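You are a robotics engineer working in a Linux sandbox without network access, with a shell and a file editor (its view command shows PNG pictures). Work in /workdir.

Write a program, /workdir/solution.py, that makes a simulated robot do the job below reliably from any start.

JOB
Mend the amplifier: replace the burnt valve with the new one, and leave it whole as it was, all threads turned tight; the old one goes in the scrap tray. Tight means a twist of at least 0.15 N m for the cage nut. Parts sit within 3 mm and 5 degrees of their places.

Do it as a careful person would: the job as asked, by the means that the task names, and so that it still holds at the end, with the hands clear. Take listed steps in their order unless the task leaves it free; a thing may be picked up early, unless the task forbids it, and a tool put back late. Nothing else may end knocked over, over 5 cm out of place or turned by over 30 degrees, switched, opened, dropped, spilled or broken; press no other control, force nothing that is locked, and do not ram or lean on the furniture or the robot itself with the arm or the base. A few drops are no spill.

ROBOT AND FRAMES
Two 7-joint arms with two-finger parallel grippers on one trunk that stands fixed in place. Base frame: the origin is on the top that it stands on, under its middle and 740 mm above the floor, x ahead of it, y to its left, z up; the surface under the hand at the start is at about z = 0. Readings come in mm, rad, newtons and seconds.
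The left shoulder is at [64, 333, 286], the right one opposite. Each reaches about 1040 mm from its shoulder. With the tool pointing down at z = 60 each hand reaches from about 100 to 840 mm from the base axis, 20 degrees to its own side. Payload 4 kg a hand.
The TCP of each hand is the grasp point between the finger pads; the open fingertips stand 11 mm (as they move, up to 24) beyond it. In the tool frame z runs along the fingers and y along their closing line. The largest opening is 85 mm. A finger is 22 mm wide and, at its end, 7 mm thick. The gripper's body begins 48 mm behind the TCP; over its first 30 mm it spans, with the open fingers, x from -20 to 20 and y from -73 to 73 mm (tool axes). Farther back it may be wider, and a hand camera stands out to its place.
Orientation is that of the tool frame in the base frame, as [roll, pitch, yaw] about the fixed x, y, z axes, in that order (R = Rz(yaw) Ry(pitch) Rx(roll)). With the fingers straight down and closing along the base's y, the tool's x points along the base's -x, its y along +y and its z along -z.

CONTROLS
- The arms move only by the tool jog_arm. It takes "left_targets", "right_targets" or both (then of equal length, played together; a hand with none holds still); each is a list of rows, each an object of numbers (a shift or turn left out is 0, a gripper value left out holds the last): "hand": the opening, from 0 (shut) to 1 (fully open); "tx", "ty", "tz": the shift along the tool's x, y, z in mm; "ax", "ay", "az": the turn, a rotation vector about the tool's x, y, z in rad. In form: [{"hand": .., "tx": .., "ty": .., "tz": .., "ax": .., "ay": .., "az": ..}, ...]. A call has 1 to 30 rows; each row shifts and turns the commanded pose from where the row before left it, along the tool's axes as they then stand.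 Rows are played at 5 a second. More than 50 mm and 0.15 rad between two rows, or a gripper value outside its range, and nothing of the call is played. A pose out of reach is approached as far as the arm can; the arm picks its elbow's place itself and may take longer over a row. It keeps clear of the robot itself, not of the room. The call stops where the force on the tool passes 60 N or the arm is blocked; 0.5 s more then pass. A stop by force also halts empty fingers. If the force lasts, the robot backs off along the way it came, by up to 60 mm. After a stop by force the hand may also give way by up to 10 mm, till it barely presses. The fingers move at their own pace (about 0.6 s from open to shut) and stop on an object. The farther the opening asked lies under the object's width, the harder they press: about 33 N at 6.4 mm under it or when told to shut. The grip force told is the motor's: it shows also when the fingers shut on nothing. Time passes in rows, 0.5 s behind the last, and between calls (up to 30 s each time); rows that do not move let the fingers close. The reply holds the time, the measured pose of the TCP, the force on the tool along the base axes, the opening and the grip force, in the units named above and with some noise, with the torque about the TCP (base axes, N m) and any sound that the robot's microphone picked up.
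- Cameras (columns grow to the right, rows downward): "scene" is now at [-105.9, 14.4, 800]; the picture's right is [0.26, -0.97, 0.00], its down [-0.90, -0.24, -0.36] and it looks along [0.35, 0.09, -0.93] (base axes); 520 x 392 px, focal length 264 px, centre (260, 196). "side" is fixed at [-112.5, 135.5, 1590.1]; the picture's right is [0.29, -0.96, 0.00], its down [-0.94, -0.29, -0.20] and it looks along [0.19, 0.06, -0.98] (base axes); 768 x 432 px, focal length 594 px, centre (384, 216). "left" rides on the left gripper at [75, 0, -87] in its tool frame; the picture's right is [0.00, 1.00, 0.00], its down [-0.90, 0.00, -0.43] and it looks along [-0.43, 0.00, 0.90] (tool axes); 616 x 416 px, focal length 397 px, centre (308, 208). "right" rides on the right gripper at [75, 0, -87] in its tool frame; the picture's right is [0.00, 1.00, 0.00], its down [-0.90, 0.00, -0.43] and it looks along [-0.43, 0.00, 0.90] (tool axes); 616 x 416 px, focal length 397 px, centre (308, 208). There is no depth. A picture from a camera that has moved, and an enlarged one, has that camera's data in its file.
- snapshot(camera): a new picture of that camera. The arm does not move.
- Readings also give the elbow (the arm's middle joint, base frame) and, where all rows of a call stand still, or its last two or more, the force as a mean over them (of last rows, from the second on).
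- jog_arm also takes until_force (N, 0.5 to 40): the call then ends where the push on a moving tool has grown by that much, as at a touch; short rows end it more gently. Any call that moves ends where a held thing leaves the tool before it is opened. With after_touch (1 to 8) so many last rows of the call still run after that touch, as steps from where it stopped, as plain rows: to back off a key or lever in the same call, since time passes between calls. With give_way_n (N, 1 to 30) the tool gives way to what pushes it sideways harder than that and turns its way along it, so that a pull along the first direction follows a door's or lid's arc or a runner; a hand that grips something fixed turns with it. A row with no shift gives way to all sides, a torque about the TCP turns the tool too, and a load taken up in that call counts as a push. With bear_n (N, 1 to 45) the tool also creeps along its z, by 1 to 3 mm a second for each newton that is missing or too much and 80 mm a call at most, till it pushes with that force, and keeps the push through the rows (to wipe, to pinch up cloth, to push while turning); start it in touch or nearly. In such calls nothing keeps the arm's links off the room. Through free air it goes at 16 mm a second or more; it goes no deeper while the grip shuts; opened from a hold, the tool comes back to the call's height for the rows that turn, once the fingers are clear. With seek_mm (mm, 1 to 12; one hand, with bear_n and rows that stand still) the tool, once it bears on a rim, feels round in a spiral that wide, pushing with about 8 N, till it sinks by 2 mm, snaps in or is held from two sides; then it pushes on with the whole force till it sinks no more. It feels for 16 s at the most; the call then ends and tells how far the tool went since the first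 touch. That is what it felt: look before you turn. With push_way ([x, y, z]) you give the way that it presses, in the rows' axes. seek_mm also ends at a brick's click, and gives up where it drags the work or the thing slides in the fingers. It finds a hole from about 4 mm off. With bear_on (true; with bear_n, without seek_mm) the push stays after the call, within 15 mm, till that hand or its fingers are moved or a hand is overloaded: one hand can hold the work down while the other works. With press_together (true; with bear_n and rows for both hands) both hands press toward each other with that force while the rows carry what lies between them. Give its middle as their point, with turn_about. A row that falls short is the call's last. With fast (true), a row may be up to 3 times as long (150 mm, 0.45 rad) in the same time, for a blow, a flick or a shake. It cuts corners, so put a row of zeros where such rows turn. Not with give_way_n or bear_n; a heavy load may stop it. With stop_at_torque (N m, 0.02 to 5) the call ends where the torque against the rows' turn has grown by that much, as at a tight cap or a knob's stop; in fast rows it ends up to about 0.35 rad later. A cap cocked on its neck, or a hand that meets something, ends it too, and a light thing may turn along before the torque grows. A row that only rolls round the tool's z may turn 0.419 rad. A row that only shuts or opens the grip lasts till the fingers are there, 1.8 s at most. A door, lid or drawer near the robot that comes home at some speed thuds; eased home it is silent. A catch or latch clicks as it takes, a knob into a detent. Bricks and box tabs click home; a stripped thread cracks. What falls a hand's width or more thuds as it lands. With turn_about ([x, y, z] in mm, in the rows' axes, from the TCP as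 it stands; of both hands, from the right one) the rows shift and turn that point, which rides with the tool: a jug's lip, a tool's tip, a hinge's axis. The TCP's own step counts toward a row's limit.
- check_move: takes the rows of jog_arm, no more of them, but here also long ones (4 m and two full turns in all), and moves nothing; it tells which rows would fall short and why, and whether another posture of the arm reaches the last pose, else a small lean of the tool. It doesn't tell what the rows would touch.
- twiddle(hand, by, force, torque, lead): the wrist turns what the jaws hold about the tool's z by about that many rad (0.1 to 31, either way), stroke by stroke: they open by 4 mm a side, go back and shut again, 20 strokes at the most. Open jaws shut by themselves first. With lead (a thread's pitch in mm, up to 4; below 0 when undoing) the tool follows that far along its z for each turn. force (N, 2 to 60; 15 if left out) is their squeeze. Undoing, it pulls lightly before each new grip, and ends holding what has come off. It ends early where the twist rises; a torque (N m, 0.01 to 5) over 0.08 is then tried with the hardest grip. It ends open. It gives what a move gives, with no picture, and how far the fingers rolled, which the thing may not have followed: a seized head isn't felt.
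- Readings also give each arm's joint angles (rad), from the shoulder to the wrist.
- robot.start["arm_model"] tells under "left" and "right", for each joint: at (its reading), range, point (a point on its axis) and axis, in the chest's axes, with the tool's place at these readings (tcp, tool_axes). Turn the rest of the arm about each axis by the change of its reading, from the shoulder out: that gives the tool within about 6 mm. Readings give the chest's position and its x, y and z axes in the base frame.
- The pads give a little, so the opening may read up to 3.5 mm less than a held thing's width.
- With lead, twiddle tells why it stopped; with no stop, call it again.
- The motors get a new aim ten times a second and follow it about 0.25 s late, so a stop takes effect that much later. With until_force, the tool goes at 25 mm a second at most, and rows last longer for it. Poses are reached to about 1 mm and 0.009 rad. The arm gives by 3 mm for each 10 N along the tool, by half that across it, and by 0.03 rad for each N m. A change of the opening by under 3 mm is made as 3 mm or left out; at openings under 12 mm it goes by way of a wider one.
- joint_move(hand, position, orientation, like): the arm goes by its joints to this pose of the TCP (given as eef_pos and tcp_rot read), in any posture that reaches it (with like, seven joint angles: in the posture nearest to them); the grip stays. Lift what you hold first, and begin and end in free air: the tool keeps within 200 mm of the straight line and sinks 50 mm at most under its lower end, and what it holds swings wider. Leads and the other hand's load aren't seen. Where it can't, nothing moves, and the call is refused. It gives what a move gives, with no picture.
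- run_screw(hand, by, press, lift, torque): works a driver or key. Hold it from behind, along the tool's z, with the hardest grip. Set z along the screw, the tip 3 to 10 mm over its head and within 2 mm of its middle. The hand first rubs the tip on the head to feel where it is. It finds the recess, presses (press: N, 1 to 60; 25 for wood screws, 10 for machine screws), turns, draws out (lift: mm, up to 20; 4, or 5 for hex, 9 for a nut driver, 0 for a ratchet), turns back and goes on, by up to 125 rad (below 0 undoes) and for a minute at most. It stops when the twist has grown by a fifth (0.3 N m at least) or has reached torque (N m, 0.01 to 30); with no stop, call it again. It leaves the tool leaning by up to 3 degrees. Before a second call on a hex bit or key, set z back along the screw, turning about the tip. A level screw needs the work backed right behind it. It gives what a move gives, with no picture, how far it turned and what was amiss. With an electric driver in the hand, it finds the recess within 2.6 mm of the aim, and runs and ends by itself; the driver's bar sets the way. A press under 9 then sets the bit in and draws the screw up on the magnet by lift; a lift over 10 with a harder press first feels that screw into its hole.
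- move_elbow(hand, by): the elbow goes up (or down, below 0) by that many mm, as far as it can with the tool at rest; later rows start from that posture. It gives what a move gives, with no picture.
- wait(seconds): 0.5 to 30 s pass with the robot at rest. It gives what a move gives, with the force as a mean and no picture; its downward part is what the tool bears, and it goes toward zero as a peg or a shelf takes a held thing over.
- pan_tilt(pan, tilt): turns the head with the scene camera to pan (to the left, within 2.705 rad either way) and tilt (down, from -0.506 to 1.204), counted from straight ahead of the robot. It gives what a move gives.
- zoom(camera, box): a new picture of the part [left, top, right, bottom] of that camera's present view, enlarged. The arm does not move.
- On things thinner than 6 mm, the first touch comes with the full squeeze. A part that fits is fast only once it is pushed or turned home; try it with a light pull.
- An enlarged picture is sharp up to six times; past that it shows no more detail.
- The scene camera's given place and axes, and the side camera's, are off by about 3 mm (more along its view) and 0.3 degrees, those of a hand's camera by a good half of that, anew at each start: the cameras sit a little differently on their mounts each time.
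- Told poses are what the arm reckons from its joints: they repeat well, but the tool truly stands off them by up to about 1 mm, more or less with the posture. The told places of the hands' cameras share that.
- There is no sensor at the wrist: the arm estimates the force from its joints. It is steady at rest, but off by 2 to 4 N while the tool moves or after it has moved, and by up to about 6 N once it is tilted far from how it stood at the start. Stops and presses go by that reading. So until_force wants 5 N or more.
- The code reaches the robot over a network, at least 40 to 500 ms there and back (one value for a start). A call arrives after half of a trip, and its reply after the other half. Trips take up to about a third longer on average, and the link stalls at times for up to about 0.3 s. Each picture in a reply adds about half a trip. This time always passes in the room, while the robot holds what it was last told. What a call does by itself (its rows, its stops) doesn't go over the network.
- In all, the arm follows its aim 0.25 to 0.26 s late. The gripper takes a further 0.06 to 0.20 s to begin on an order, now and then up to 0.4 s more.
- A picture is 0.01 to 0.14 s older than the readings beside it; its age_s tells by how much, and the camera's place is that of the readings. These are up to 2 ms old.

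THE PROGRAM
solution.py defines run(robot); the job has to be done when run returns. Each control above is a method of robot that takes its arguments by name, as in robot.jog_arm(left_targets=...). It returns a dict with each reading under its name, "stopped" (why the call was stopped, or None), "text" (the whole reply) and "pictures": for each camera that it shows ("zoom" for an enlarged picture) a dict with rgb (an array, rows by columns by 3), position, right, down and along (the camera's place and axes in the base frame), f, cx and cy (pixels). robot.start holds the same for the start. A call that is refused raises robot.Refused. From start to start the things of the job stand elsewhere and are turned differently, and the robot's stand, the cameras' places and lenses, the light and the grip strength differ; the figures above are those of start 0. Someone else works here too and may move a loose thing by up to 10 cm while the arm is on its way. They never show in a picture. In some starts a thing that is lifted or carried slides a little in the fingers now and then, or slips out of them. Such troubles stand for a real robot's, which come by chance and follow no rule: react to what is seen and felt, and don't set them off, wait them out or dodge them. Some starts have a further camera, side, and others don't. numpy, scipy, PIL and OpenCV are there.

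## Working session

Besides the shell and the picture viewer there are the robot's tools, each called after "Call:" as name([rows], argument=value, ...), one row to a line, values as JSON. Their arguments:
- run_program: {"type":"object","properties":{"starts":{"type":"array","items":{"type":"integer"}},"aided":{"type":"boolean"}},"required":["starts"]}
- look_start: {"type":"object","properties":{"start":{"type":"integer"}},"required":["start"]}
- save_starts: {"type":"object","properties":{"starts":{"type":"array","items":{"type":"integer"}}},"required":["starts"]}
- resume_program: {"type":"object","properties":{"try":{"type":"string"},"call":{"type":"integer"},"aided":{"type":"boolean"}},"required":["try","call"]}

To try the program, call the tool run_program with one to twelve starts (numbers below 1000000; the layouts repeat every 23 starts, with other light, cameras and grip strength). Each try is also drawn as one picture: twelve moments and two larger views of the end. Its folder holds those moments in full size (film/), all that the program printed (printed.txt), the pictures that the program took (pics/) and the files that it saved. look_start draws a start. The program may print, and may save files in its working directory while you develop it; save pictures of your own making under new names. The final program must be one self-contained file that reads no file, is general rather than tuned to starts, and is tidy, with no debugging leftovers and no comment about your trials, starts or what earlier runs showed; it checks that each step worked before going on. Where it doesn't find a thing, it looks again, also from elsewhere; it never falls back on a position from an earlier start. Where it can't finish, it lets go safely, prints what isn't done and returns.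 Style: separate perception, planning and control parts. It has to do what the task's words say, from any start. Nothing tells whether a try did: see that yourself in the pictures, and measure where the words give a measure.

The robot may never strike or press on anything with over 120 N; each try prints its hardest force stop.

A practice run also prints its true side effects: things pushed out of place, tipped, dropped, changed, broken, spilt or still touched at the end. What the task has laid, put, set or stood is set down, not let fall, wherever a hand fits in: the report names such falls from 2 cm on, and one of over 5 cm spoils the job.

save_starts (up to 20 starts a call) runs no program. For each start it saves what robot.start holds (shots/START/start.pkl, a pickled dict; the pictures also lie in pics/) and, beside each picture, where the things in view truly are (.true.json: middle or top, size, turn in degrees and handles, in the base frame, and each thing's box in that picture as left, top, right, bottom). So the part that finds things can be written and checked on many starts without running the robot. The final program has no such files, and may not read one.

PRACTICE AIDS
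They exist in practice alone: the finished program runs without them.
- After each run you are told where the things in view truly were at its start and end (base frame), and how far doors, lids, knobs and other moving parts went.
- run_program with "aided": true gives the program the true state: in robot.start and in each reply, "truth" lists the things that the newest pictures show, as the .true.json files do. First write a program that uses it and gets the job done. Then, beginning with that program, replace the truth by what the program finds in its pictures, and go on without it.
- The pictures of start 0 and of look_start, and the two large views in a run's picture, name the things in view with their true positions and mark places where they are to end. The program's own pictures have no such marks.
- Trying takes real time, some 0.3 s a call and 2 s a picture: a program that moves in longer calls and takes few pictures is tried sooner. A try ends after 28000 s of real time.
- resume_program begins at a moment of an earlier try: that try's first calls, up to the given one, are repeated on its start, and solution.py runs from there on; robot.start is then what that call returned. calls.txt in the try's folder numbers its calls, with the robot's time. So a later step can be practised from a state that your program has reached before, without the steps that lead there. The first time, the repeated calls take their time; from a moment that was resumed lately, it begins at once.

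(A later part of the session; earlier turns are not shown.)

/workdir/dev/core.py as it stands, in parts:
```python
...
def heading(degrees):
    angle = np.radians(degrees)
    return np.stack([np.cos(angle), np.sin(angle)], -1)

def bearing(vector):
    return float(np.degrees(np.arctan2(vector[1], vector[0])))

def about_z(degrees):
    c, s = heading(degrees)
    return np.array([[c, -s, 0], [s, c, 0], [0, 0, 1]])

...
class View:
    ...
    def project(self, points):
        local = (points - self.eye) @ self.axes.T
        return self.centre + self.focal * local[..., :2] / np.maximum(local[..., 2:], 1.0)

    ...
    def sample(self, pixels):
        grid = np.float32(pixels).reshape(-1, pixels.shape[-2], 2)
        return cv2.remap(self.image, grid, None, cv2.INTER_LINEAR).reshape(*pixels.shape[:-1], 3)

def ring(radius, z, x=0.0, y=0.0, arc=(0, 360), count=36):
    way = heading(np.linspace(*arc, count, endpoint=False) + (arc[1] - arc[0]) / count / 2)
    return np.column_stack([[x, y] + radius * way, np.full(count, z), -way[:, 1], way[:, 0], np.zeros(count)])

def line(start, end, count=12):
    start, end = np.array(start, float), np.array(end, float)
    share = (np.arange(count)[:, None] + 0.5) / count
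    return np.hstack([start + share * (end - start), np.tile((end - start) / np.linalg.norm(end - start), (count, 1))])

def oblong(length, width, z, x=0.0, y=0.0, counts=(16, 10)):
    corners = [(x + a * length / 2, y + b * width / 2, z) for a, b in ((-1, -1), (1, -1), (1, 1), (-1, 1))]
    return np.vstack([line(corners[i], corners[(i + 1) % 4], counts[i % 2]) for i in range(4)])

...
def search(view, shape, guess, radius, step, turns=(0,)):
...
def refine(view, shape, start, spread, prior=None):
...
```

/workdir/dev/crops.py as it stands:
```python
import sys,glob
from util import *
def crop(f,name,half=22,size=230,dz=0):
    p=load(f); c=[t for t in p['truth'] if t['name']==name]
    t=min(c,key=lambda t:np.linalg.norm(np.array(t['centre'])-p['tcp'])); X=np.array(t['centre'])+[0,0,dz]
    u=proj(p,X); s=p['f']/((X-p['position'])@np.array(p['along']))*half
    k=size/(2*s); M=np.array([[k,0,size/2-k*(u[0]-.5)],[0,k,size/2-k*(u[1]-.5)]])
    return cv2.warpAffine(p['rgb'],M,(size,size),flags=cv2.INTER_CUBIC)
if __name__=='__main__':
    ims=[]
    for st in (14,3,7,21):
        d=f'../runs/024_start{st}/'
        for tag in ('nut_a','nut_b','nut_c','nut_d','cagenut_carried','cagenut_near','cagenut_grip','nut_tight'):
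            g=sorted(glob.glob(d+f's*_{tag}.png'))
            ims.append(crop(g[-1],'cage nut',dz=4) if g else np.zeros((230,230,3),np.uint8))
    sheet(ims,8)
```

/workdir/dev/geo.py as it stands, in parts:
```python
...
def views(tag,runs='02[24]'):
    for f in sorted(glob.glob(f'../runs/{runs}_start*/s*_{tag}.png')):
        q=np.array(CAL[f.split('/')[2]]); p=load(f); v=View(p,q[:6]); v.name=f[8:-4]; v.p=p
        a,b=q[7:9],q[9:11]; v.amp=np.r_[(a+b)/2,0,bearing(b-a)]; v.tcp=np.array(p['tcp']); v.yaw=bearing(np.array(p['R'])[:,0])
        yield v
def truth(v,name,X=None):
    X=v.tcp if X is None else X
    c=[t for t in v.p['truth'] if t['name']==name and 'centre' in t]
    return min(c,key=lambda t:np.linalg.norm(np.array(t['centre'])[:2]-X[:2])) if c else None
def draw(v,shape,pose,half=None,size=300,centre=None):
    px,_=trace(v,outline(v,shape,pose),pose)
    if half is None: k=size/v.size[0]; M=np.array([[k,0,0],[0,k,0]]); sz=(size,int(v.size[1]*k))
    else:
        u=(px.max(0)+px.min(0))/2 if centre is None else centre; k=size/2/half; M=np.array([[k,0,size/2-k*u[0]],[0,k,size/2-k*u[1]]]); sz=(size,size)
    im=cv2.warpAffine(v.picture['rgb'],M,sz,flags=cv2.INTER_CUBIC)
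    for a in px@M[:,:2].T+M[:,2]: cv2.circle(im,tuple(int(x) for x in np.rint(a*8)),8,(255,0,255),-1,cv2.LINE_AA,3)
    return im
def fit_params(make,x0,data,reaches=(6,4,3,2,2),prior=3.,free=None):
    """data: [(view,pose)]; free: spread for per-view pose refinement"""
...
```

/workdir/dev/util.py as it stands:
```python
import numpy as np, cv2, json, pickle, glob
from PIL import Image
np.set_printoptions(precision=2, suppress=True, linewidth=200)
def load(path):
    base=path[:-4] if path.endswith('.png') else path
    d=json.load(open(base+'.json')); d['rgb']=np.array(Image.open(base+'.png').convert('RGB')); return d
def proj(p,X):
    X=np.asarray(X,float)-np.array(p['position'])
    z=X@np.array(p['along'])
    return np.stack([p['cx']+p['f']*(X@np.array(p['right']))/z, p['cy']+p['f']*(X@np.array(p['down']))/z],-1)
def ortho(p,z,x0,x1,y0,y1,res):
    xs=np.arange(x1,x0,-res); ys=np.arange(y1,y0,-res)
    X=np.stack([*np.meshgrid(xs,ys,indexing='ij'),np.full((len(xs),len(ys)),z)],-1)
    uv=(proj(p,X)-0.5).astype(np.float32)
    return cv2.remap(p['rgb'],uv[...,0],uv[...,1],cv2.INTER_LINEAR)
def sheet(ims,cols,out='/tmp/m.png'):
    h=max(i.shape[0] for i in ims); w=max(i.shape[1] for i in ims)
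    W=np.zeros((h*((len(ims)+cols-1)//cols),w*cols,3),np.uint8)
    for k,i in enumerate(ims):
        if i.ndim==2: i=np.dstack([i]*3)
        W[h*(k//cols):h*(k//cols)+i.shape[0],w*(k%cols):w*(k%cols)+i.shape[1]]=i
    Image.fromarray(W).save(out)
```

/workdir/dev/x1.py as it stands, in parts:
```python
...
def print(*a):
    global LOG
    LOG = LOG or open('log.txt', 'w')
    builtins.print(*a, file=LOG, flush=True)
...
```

View /tmp/m.png

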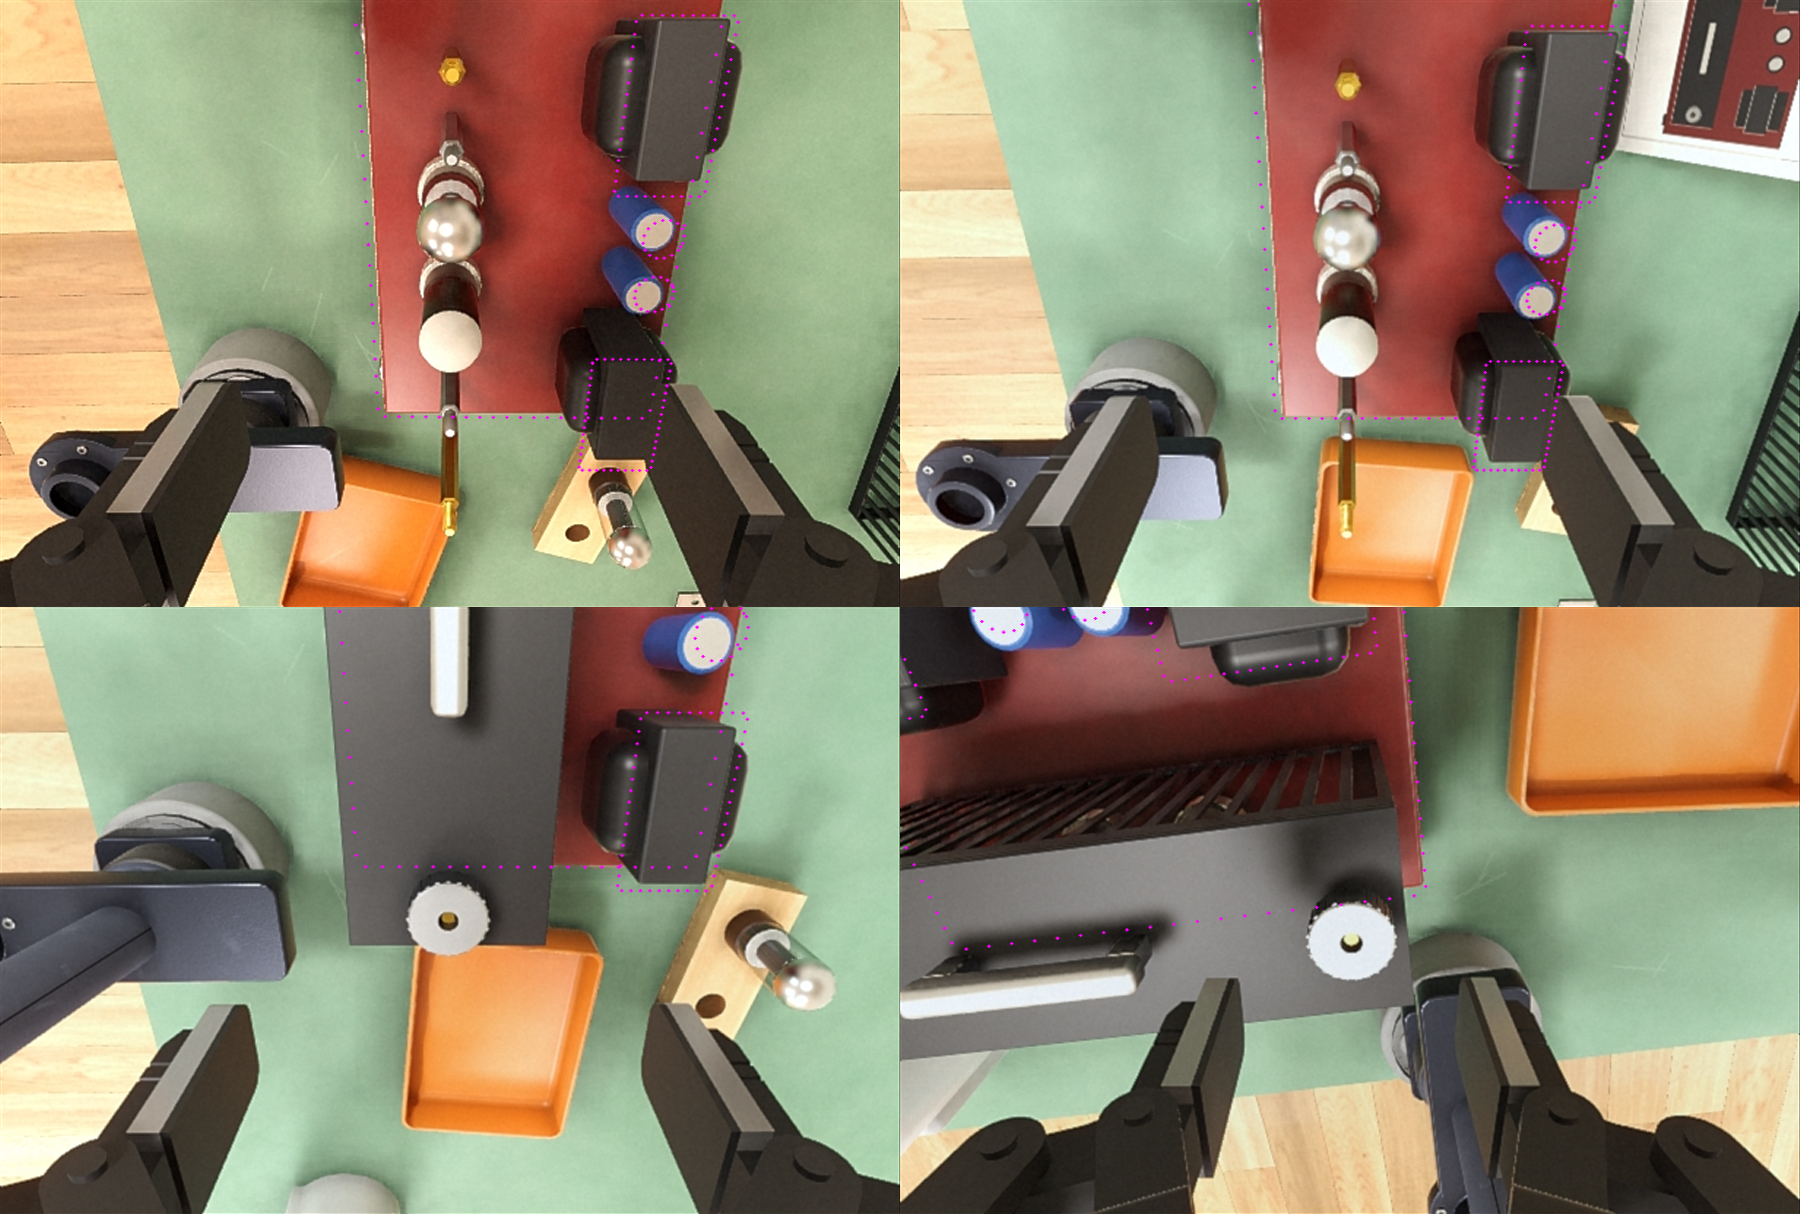

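```bash
cd /workdir/dev; cat > t3.py <<'E'
from geo import *
def body(L,front,back,cu,cv,cz,cr,tu0,tu1,tv0,tv1,tz):
    return lambda eye:[line((-L,front,55),(L,front,55),20),line((-L,-back,55),(L,-back,55),20),line((-L,-back,55),(-L,front,55),20),line((L,-back,55),(L,front,55),20),
       ring(cr,cz,cu,-cv,count=16),ring(cr,cz,-cu,-cv,count=16),*[oblong(tu1-tu0,tv1-tv0,tz,s*(tu0+tu1)/2,-(tv0+tv1)/2) for s in (1,-1)]]
x0=[130,45,135,17,100,105,9,47,113,80,110,121]
vs=list(views('amp_noclamp'))+list(views('amp_nocage'))+list(views('nut_[ac]','024'))+list(views('clampcap_over','024'))
x,s,_=fit_params(body,x0,[(v,v.amp) for v in vs]); print(x,s)
ims=[draw(v,body(*x),v.amp,size=600) for v in vs[4:6]+vs[-3:-2]]
def cage(L,W,hl,hw,hz,hr):
    return lambda eye:[oblong(2*L,2*W,176),oblong(2*hl,2*hw,hz),ring(hr,176,96,count=12),ring(hr,176,-96,count=12)]
vs=list(views('amp_nonuts'))+list(views('cage_over'))+list(views('cage_grip'))
x,s,P=fit_params(cage,[113,34,35,4,199,4],[(v,v.amp) for v in vs],free=[1,1,0,1]); print(x,s); print((np.array(P)-[v.amp for v in vs])[:12].T)
ims+=[draw(vs[i],cage(*x),P[i],size=600) for i in (0,13,-1)]
def clamp(L,W,hr,br,tl,tw,tz):
    return lambda eye:[oblong(2*L,2*W,3),oblong(2*tl,2*tw,tz),*[ring(r,3,u,count=16) for r,u in ((hr,64),(hr,-64),(br,28),(br,-28))]]
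vs=list(views('valveclamp_find'))+list(views('valveclamp_near'))+list(views('valveclamp_grip'))
x0=[76,17,3.8,12,12,3.5,22]
data=[(v,search(v,clamp(*x0),[*v.tcp[:2],0,v.yaw],4,.7).pose) for v in vs]
x,s,P=fit_params(clamp,x0,data,free=[1,1,0,1]); print(x,s)
ims+=[draw(vs[i],clamp(*x),P[i],size=600) for i in (0,10,-1)]
sheet(ims,3)
E
python3 t3.py
```

```text
[129.08  44.04 133.38  18.04 100.65 104.02   9.16  47.3  112.57  82.31 111.46 120.49] 0.45093878600823045
[112.67  33.76  34.52   4.42 198.67   3.28] 0.6317274305555556
[[-0.19 -0.29 -0.26  0.06 -0.08 -0.26 -0.11  0.15 -0.19 -0.13 -0.45  0.23]
 [ 0.35 -1.34 -0.27 -0.05  0.11  0.13  0.11 -0.09 -0.01  0.46  0.06 -0.01]
 [-0.   -0.   -0.    0.   -0.   -0.    0.   -0.    0.   -0.    0.    0.  ]
 [-0.29  0.07 -0.07 -0.05  0.05  0.02 -0.07 -0.   -0.03  0.11 -0.08 -0.26]]
[75.8  16.99  3.48 11.36 11.52  2.68 21.23] 0.8107142857142857
```

View /tmp/m.png

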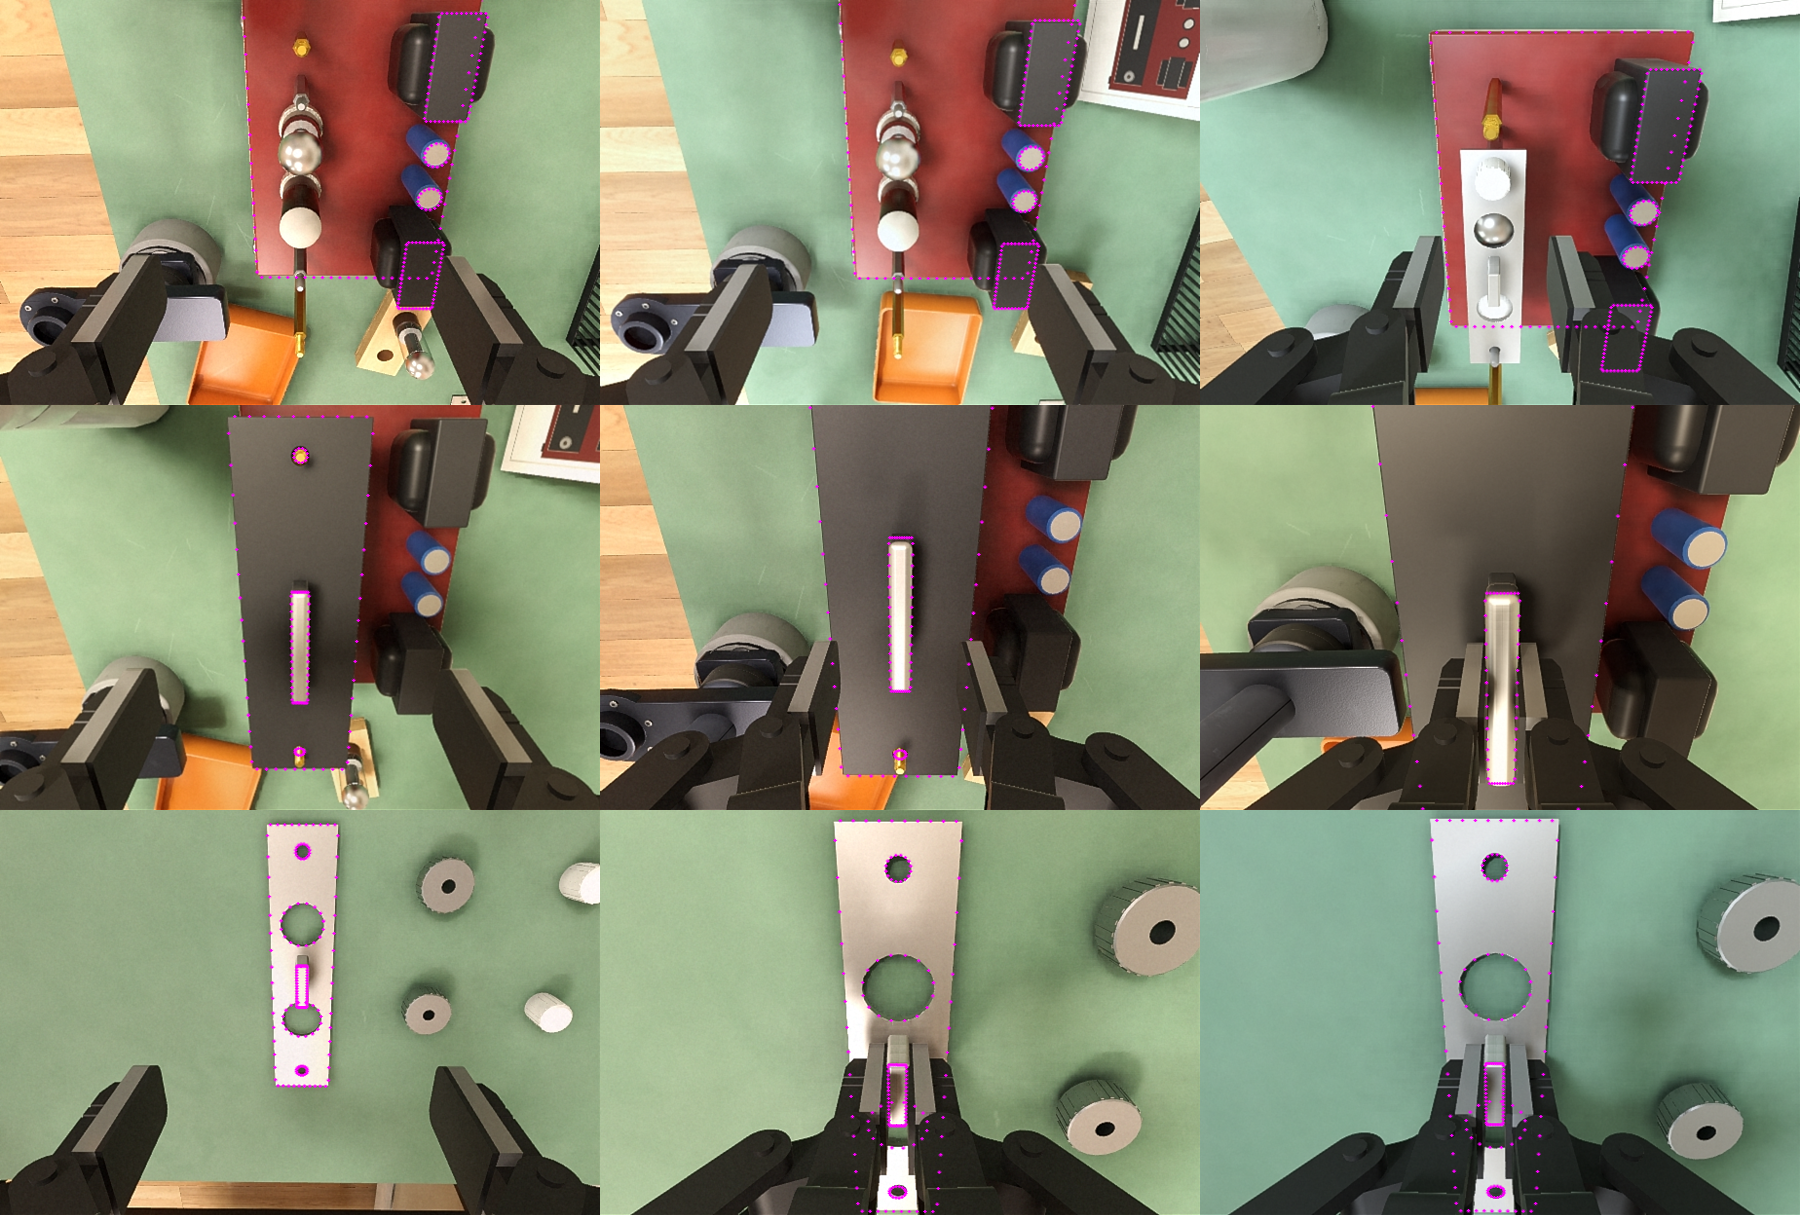

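```bash
cd /workdir/dev; cat > t4.py <<'E'
from crops import *
ims=[]
for st in (14,3,21):
    d=f'../runs/024_start{st}/'
    for tag in ('newvalve_near','newvalve_grip','newvalve_lifted','newvalve_carried','newvalve_seated','valve_in'):
        g=sorted(glob.glob(d+f's*_{tag}.png'))
        ims.append(crop(g[-1],'new valve',half=48,size=300,dz=8))
for st in (14,3):
    d=f'../runs/024_start{st}/'
    for tag,i in (('clampcap_near',0),('clampcap_grip',0),('clampcap_near',-1),('clampcap_grip',-1),('clampcap_carried',-1),('cap_in',-1)):
        g=sorted(glob.glob(d+f's*_{tag}.png'))
        ims.append(crop(g[i],'clamp cap',half=26,size=300,dz=0))
sheet(ims,6)
E
python3 t4.py
```

```text
(no output)
```

View /tmp/m.png

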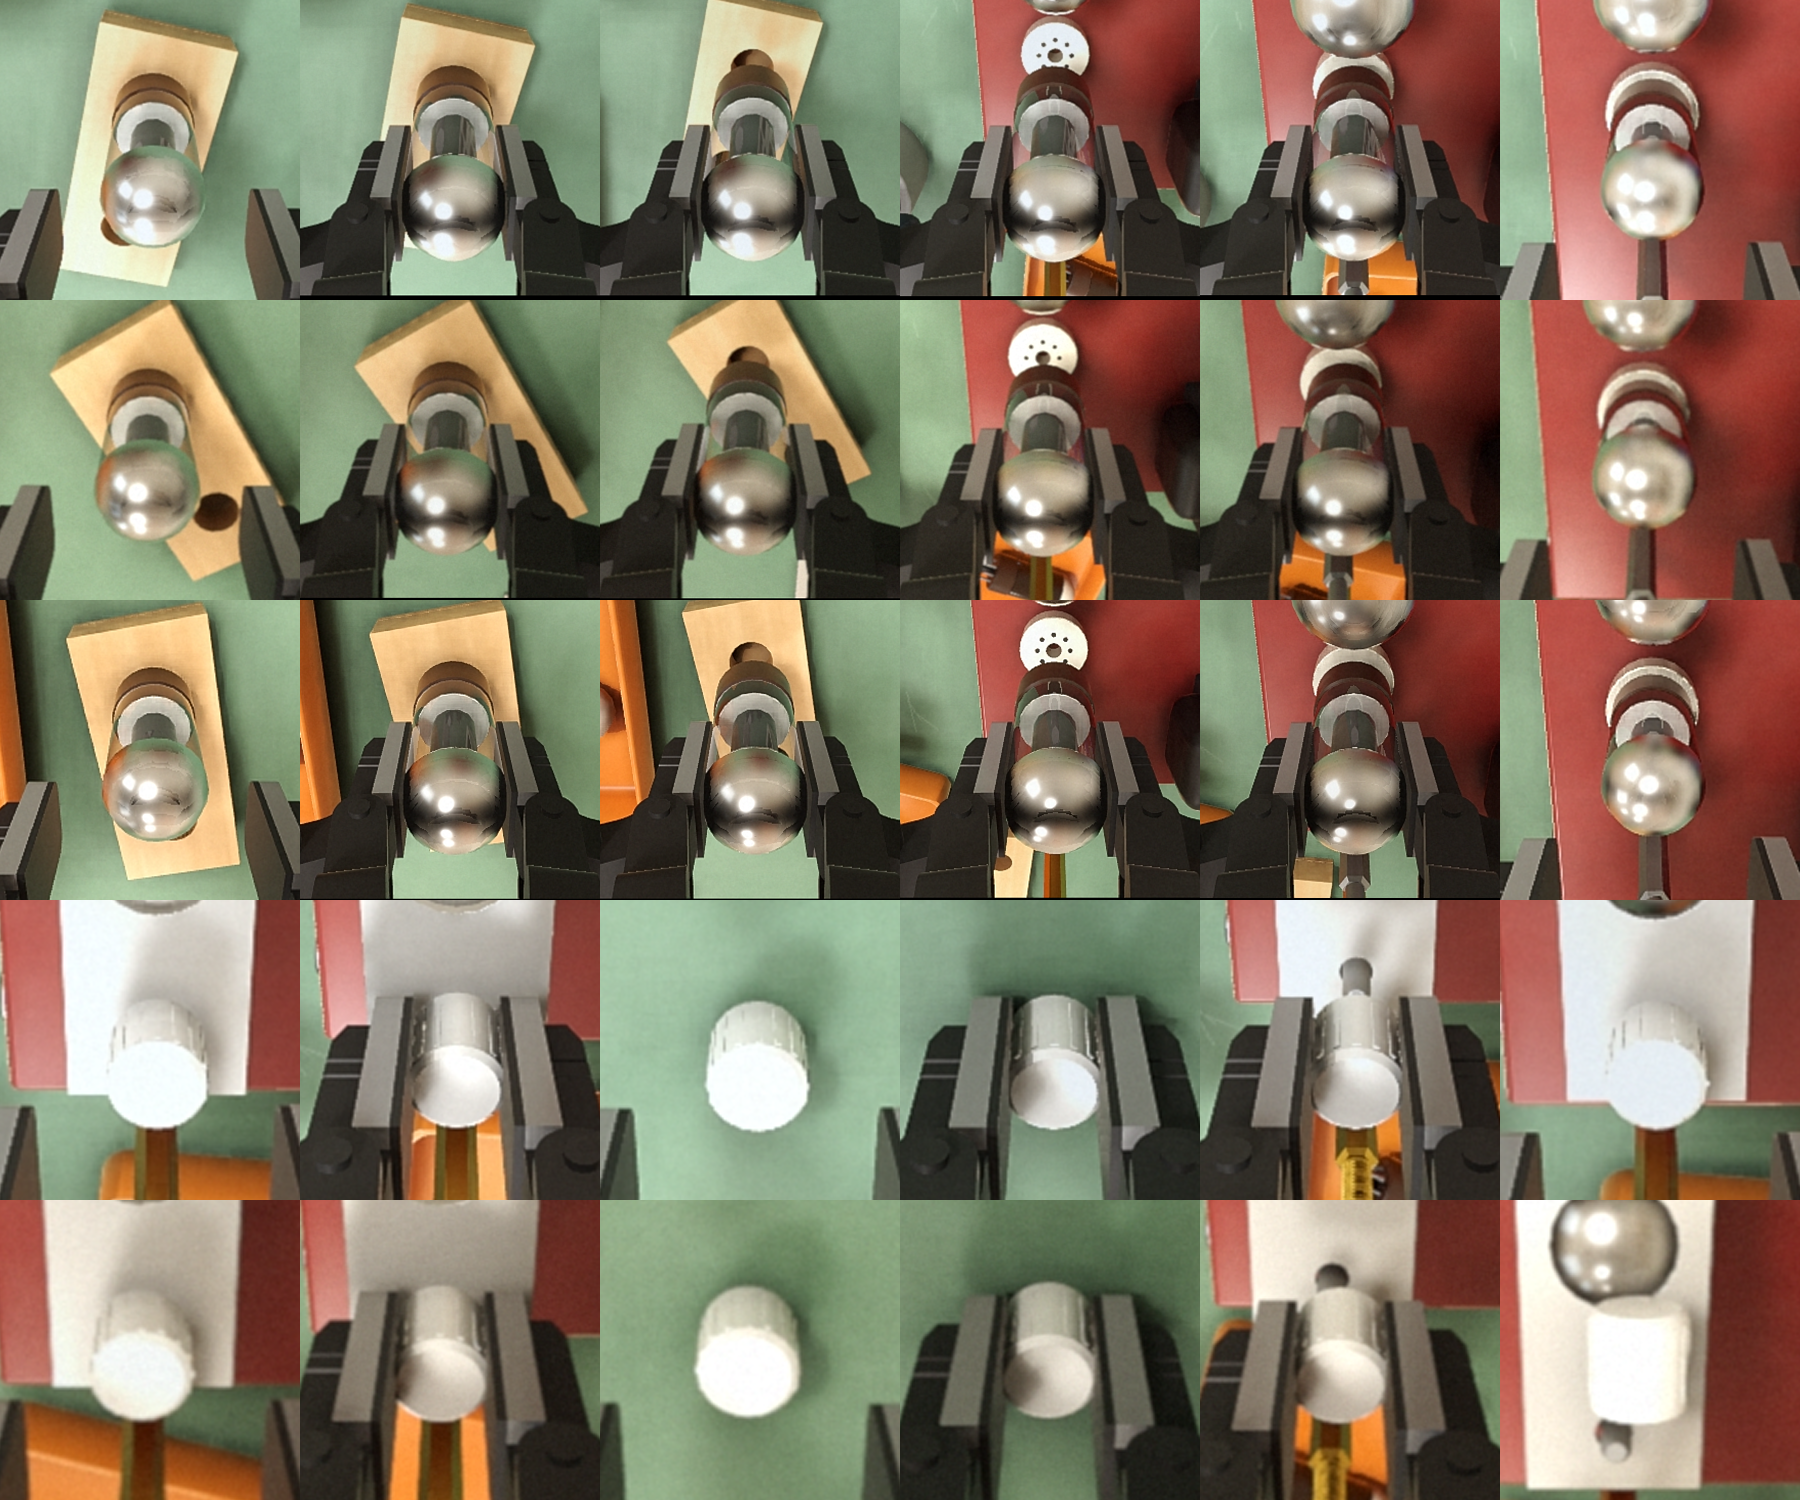

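```bash
cd /workdir/dev; cat >> core.py <<'E'

def facing_arc(eye, radius, z, width, far=False, count=20):
    middle = bearing(eye) + 180 * far
    return ring(radius, z, arc=(middle - width / 2, middle + width / 2), count=count)

def flanks(eye, radius, low, high, count=6):
    side = radius * heading(bearing(eye) + 90)
    return np.vstack([line((*s, low), (*s, high), count) for s in (side, -side)])

def ball(eye, radius, z, count=36):
    sight = eye - [0, 0, z]
    distance = np.linalg.norm(sight)
    first = np.cross(sight, [0.01, 0.0, 1.0])
    first /= np.linalg.norm(first)
    axes = np.array([first, np.cross(sight / distance, first), sight / distance])
    circle = ring(radius * np.sqrt(1 - (radius / distance) ** 2), radius ** 2 / distance, count=count)
    return np.hstack([circle[:, :3] @ axes + [0, 0, z], circle[:, 3:] @ axes])
E
cat > t5.py <<'E'
from geo import *
ims=[]
def cap(r0,r1,h,rs):
    return lambda e:[facing_arc(e,r0,0,150),facing_arc(e,r1,h,150,True),flanks(e,rs,2,15,4)]
vs=[v for tag in ('clampcap_find','clampcap_near','clampcap_grip','clampcap_parked') for v in views(tag) if v.tcp[2]<130]
x0=[8,7.7,17.6,8]
data=[(v,search(v,cap(*x0),[*v.tcp[:2],0,0],4,.7).pose) for v in vs]
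x,s,P=fit_params(cap,x0,data,free=[2,2,0,0],prior=.3); print('cap',x,s)
D=np.array([np.r_[(p[:2]-v.tcp[:2])@about_z(v.yaw)[:2,:2],v.tcp[2]] for p,v in zip(P,vs)])
for z in (27,62,97,117): m=abs(D[:,2]-z)<3; print(z,m.sum(),np.median(D[m],0),D[m].std(0))
ims+=[draw(vs[i],cap(*x),P[i],half=50) for i in (0,20,45,-1)]
def valve(rb,rm,zm,rd,zd,rt,zt):
    return lambda e:[facing_arc(e,rb,12,130),facing_arc(e,rm,zm,170),ball(e,rd,zd),facing_arc(e,rt,zt,100)]
vs=[v for tag in ('newvalve_find','newvalve_near','newvalve_grip') for v in views(tag)]
x0=[15.5,12.5,36,14,76,15,26]
data=[(v,search(v,valve(*x0),[*v.tcp[:2],10,0],4,.7).pose) for v in vs]
x,s,P=fit_params(valve,x0,data,free=[2,2,0,0],prior=1,reaches=(6,5,4,3,2,2)); print('valve',x,s)
print(np.array([np.r_[(p[:2]-v.tcp[:2])@about_z(v.yaw)[:2,:2],v.tcp[2]] for p,v in zip(P,vs)]).T.round(1))
ims+=[draw(vs[i],valve(*x),P[i],half=110) for i in (0,10,11,15,-2,-1)]
def sock(r,z,h): return lambda e:[ring(r,z,-28),ring(h,z,-28,count=16)]
vs=list(views('socket'))
vs=[v for v in vs if 'amp_' not in v.name]+list(views('amp_socket'))
x,s,P=fit_params(sock,[17,69,3.7],[(v,v.amp) for v in vs]); print('socket',x,s)
ims+=[draw(vs[i],sock(*x),P[i],half=50) for i in (0,-1)]
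print(np.array([(refine(v,sock(*x),v.amp,[3,3,0,0]).pose-v.amp)[:2] for v in vs]).T)
def stand(L,W,r,u): return lambda e:[oblong(2*L,2*W,22),ring(r,22,u,count=16)]
vs=[v for tag in ('newvalve_find','newvalve_near') for v in views(tag)]
x0=[60,27,10,30]
data=[(v,search(v,stand(*x0),[*truth(v,'valve stand')['centre'][:2],0,truth(v,'valve stand')['yaw']],4,.7,(0,180)).pose) for v in vs]
x,s,P=fit_params(stand,x0,data,free=[2,2,0,2]); print('stand',x,s)
ims+=[draw(vs[i],stand(*x),P[i],half=130) for i in (0,-1)]
def tray(L,W,z): return lambda e:[oblong(2*L,2*W,z)]
vs=[v for tag in ('tray_tilted','tray_near','tray_done','burnt_carried') for v in views(tag,'024') if truth(v,'scrap tray')]
data=[(v,np.r_[truth(v,'scrap tray')['centre'][:2],0,truth(v,'scrap tray')['yaw']]) for v in vs]
x,s,P=fit_params(tray,[80,60,35],data); print('tray',x,s)
ims+=[draw(vs[i],tray(*x),P[i]) for i in (0,1,2,3,8,9,10,15,16,-1)]
sheet(ims,6)
E
python3 t5.py
```

```text
cap [ 8.44  8.65 16.64  8.84] 0.9633487654320988
27 10 [-0.03 -0.42 27.2 ] [0.84 0.73 0.73]
62 10 [ 0.06 -0.26 61.95] [1.   0.65 0.48]
97 24 [-0.09 -0.41 97.15] [0.6  0.67 0.61]
117 10 [  0.12  -0.55 117.2 ] [0.69 0.6  0.84]
valve [15.44 12.95 35.83 14.98 75.04 14.63 28.47] 0.8897058823529411
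[[  1.4  -2.5  -0.7  -0.4  -0.6  -0.6   0.6  -1.   -1.   -0.2  -1.7  -1.2   0.4  -1.1  -1.2  -0.   -1.8]
 [ -0.2  -0.5  -0.6  -0.4  -0.3  -0.2   0.1  -0.3  -0.9  -0.    0.6   1.4   0.3  -0.6  -0.1   0.1  -0.5]
 [172.9 172.9 173.4 172.9 172.6 173.1 118.1 118.  117.8 118.1 118.2 119.3  83.3  82.7  83.2  83.1  83. ]]
socket [18.06 69.05  3.81] 0.9166666666666666
[[-0.01  0.03  0.11 -0.06  0.3   0.28 -0.53 -0.01 -0.23 -0.27 -0.04 -0.01]
 [ 0.2  -0.17 -0.55  0.28  0.07  0.07  2.12 -0.36 -0.28  0.06  0.06  0.02]]
stand [59.8  26.95 10.25 30.12] 0.8860294117647058
tray [79.75 58.87 34.99] 0.3914835164835165
```

View /tmp/m.png

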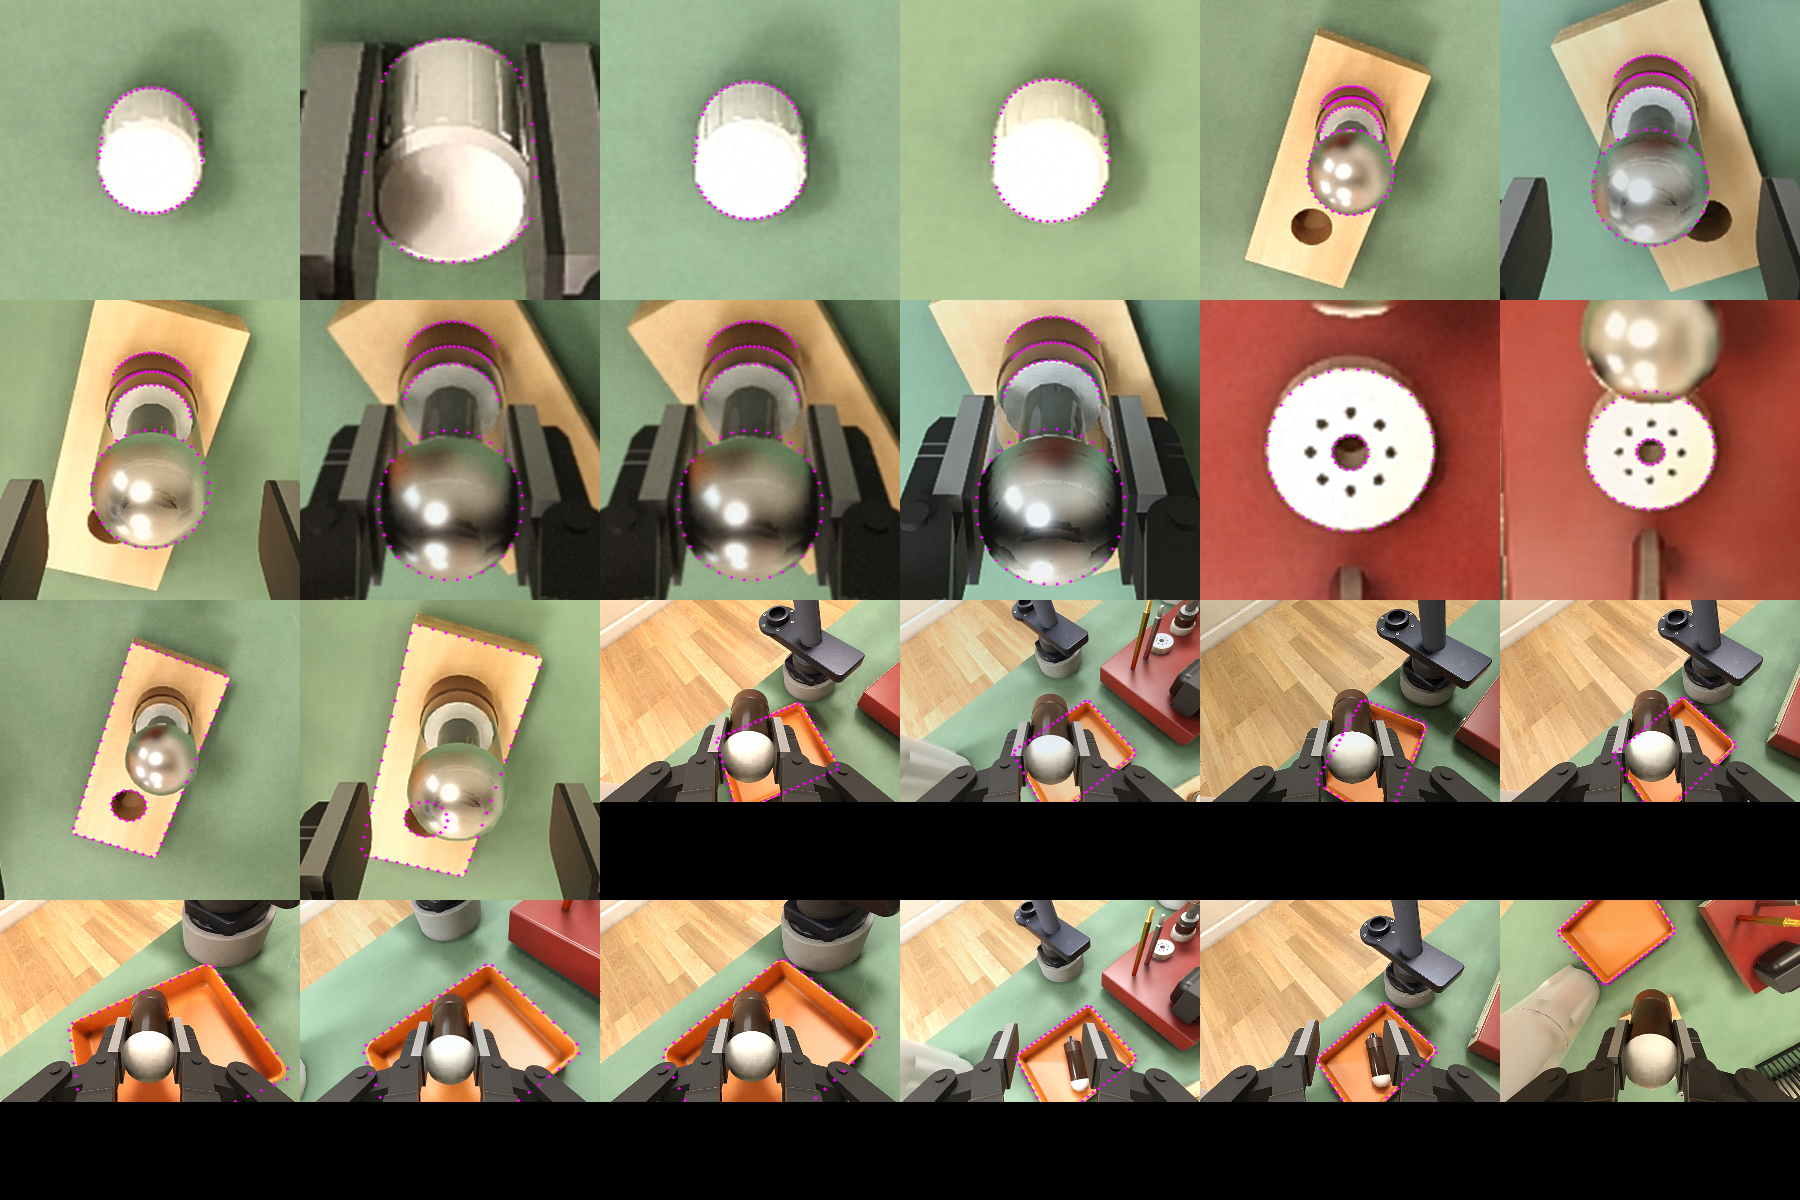

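```bash
cd /workdir/dev; cat > t6.py <<'E'
from geo import *
import os
S=[]
for f in sorted(glob.glob('../runs/02[24]_start*/s001_survey.png')):
    p=load(f); v=View(p); v.p=p; v.tcp=np.zeros(3); S.append(v)
for k in range(23):
    st=pickle.load(open(f'../shots/{k}/start.pkl','rb')); p=dict(st['pictures']['scene'])
    t=json.load(open(glob.glob(f'../shots/{k}/pics/*scene.true.json')[0])); p['truth']=t if isinstance(t,list) else t['things']
    v=View(p); v.p=p; v.tcp=np.zeros(3); S.append(v)
if __name__=='__main__':
  out={}
  for v in S:
    def col(name,P):
        c=v.sample(v.project(np.array(P,float))[None])[0]; l=np.log(c+10); out.setdefault(name,[]).append(np.median(np.c_[l[:,0]-l[:,1],l[:,1]-l[:,2],c.mean(1)],0))
    def at(t,P): return np.array(P)@about_z(t['yaw']).T+[*t['centre'][:2],0]
    t=truth(v,'scrap tray')
    if t: col('tray',at(t,[(a,b,2) for a in(-30,0,30) for b in (-15,15)]))
    t=truth(v,'valve stand')
    if t: col('stand',at(t,[(a,b,22) for a in(50,10,0) for b in (-20,20)]))
    t=truth(v,'valve cage')
    if t:
        col('cage',at(t,[(a,b,176) for a in(-60,60) for b in (-15,15)])); col('red',at(t,[(a,b,55) for a in(124,) for b in (-30,0,30,50)]))
        col('red front',at(t,[(a,-45,30) for a in(-120,-80,80,120)]))
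    col('table',[(x,y,0) for x in (420,480,540) for y in (-100,-200,-300,-380)])
  for k,a in out.items(): print(k,len(a),np.percentile(a,[0,10,50,90,100],axis=0).T.round(2).tolist())
  sheet([v.picture['rgb'] for v in S[:12]],4)
E
python3 t6.py
```

```text
stand 28 [[0.13, 0.15, 0.21, 0.24, 0.26], [0.28, 0.32, 0.4, 0.44, 0.47], [134.0, 134.67, 159.05, 173.62, 185.9]]
cage 35 [[-0.04, 0.03, 0.06, 0.11, 0.12], [-0.02, 0.04, 0.07, 0.14, 0.16], [30.4, 35.16, 43.72, 55.32, 58.2]]
red 35 [[0.09, 0.26, 0.65, 0.83, 0.92], [0.13, 0.17, 0.22, 0.25, 0.27], [26.81, 28.62, 35.1, 41.2, 49.08]]
red front 35 [[-0.18, -0.09, 0.04, 0.1, 0.19], [0.16, 0.19, 0.25, 0.29, 0.32], [62.13, 76.19, 118.25, 139.86, 166.38]]
table 35 [[-0.32, -0.24, -0.21, -0.18, -0.16], [0.19, 0.23, 0.29, 0.34, 0.36], [86.52, 95.14, 107.62, 125.89, 146.22]]
tray 1 [[0.64, 0.64, 0.64, 0.64, 0.64], [0.87, 0.87, 0.87, 0.87, 0.87], [116.53, 116.53, 116.53, 116.53, 116.53]]
```

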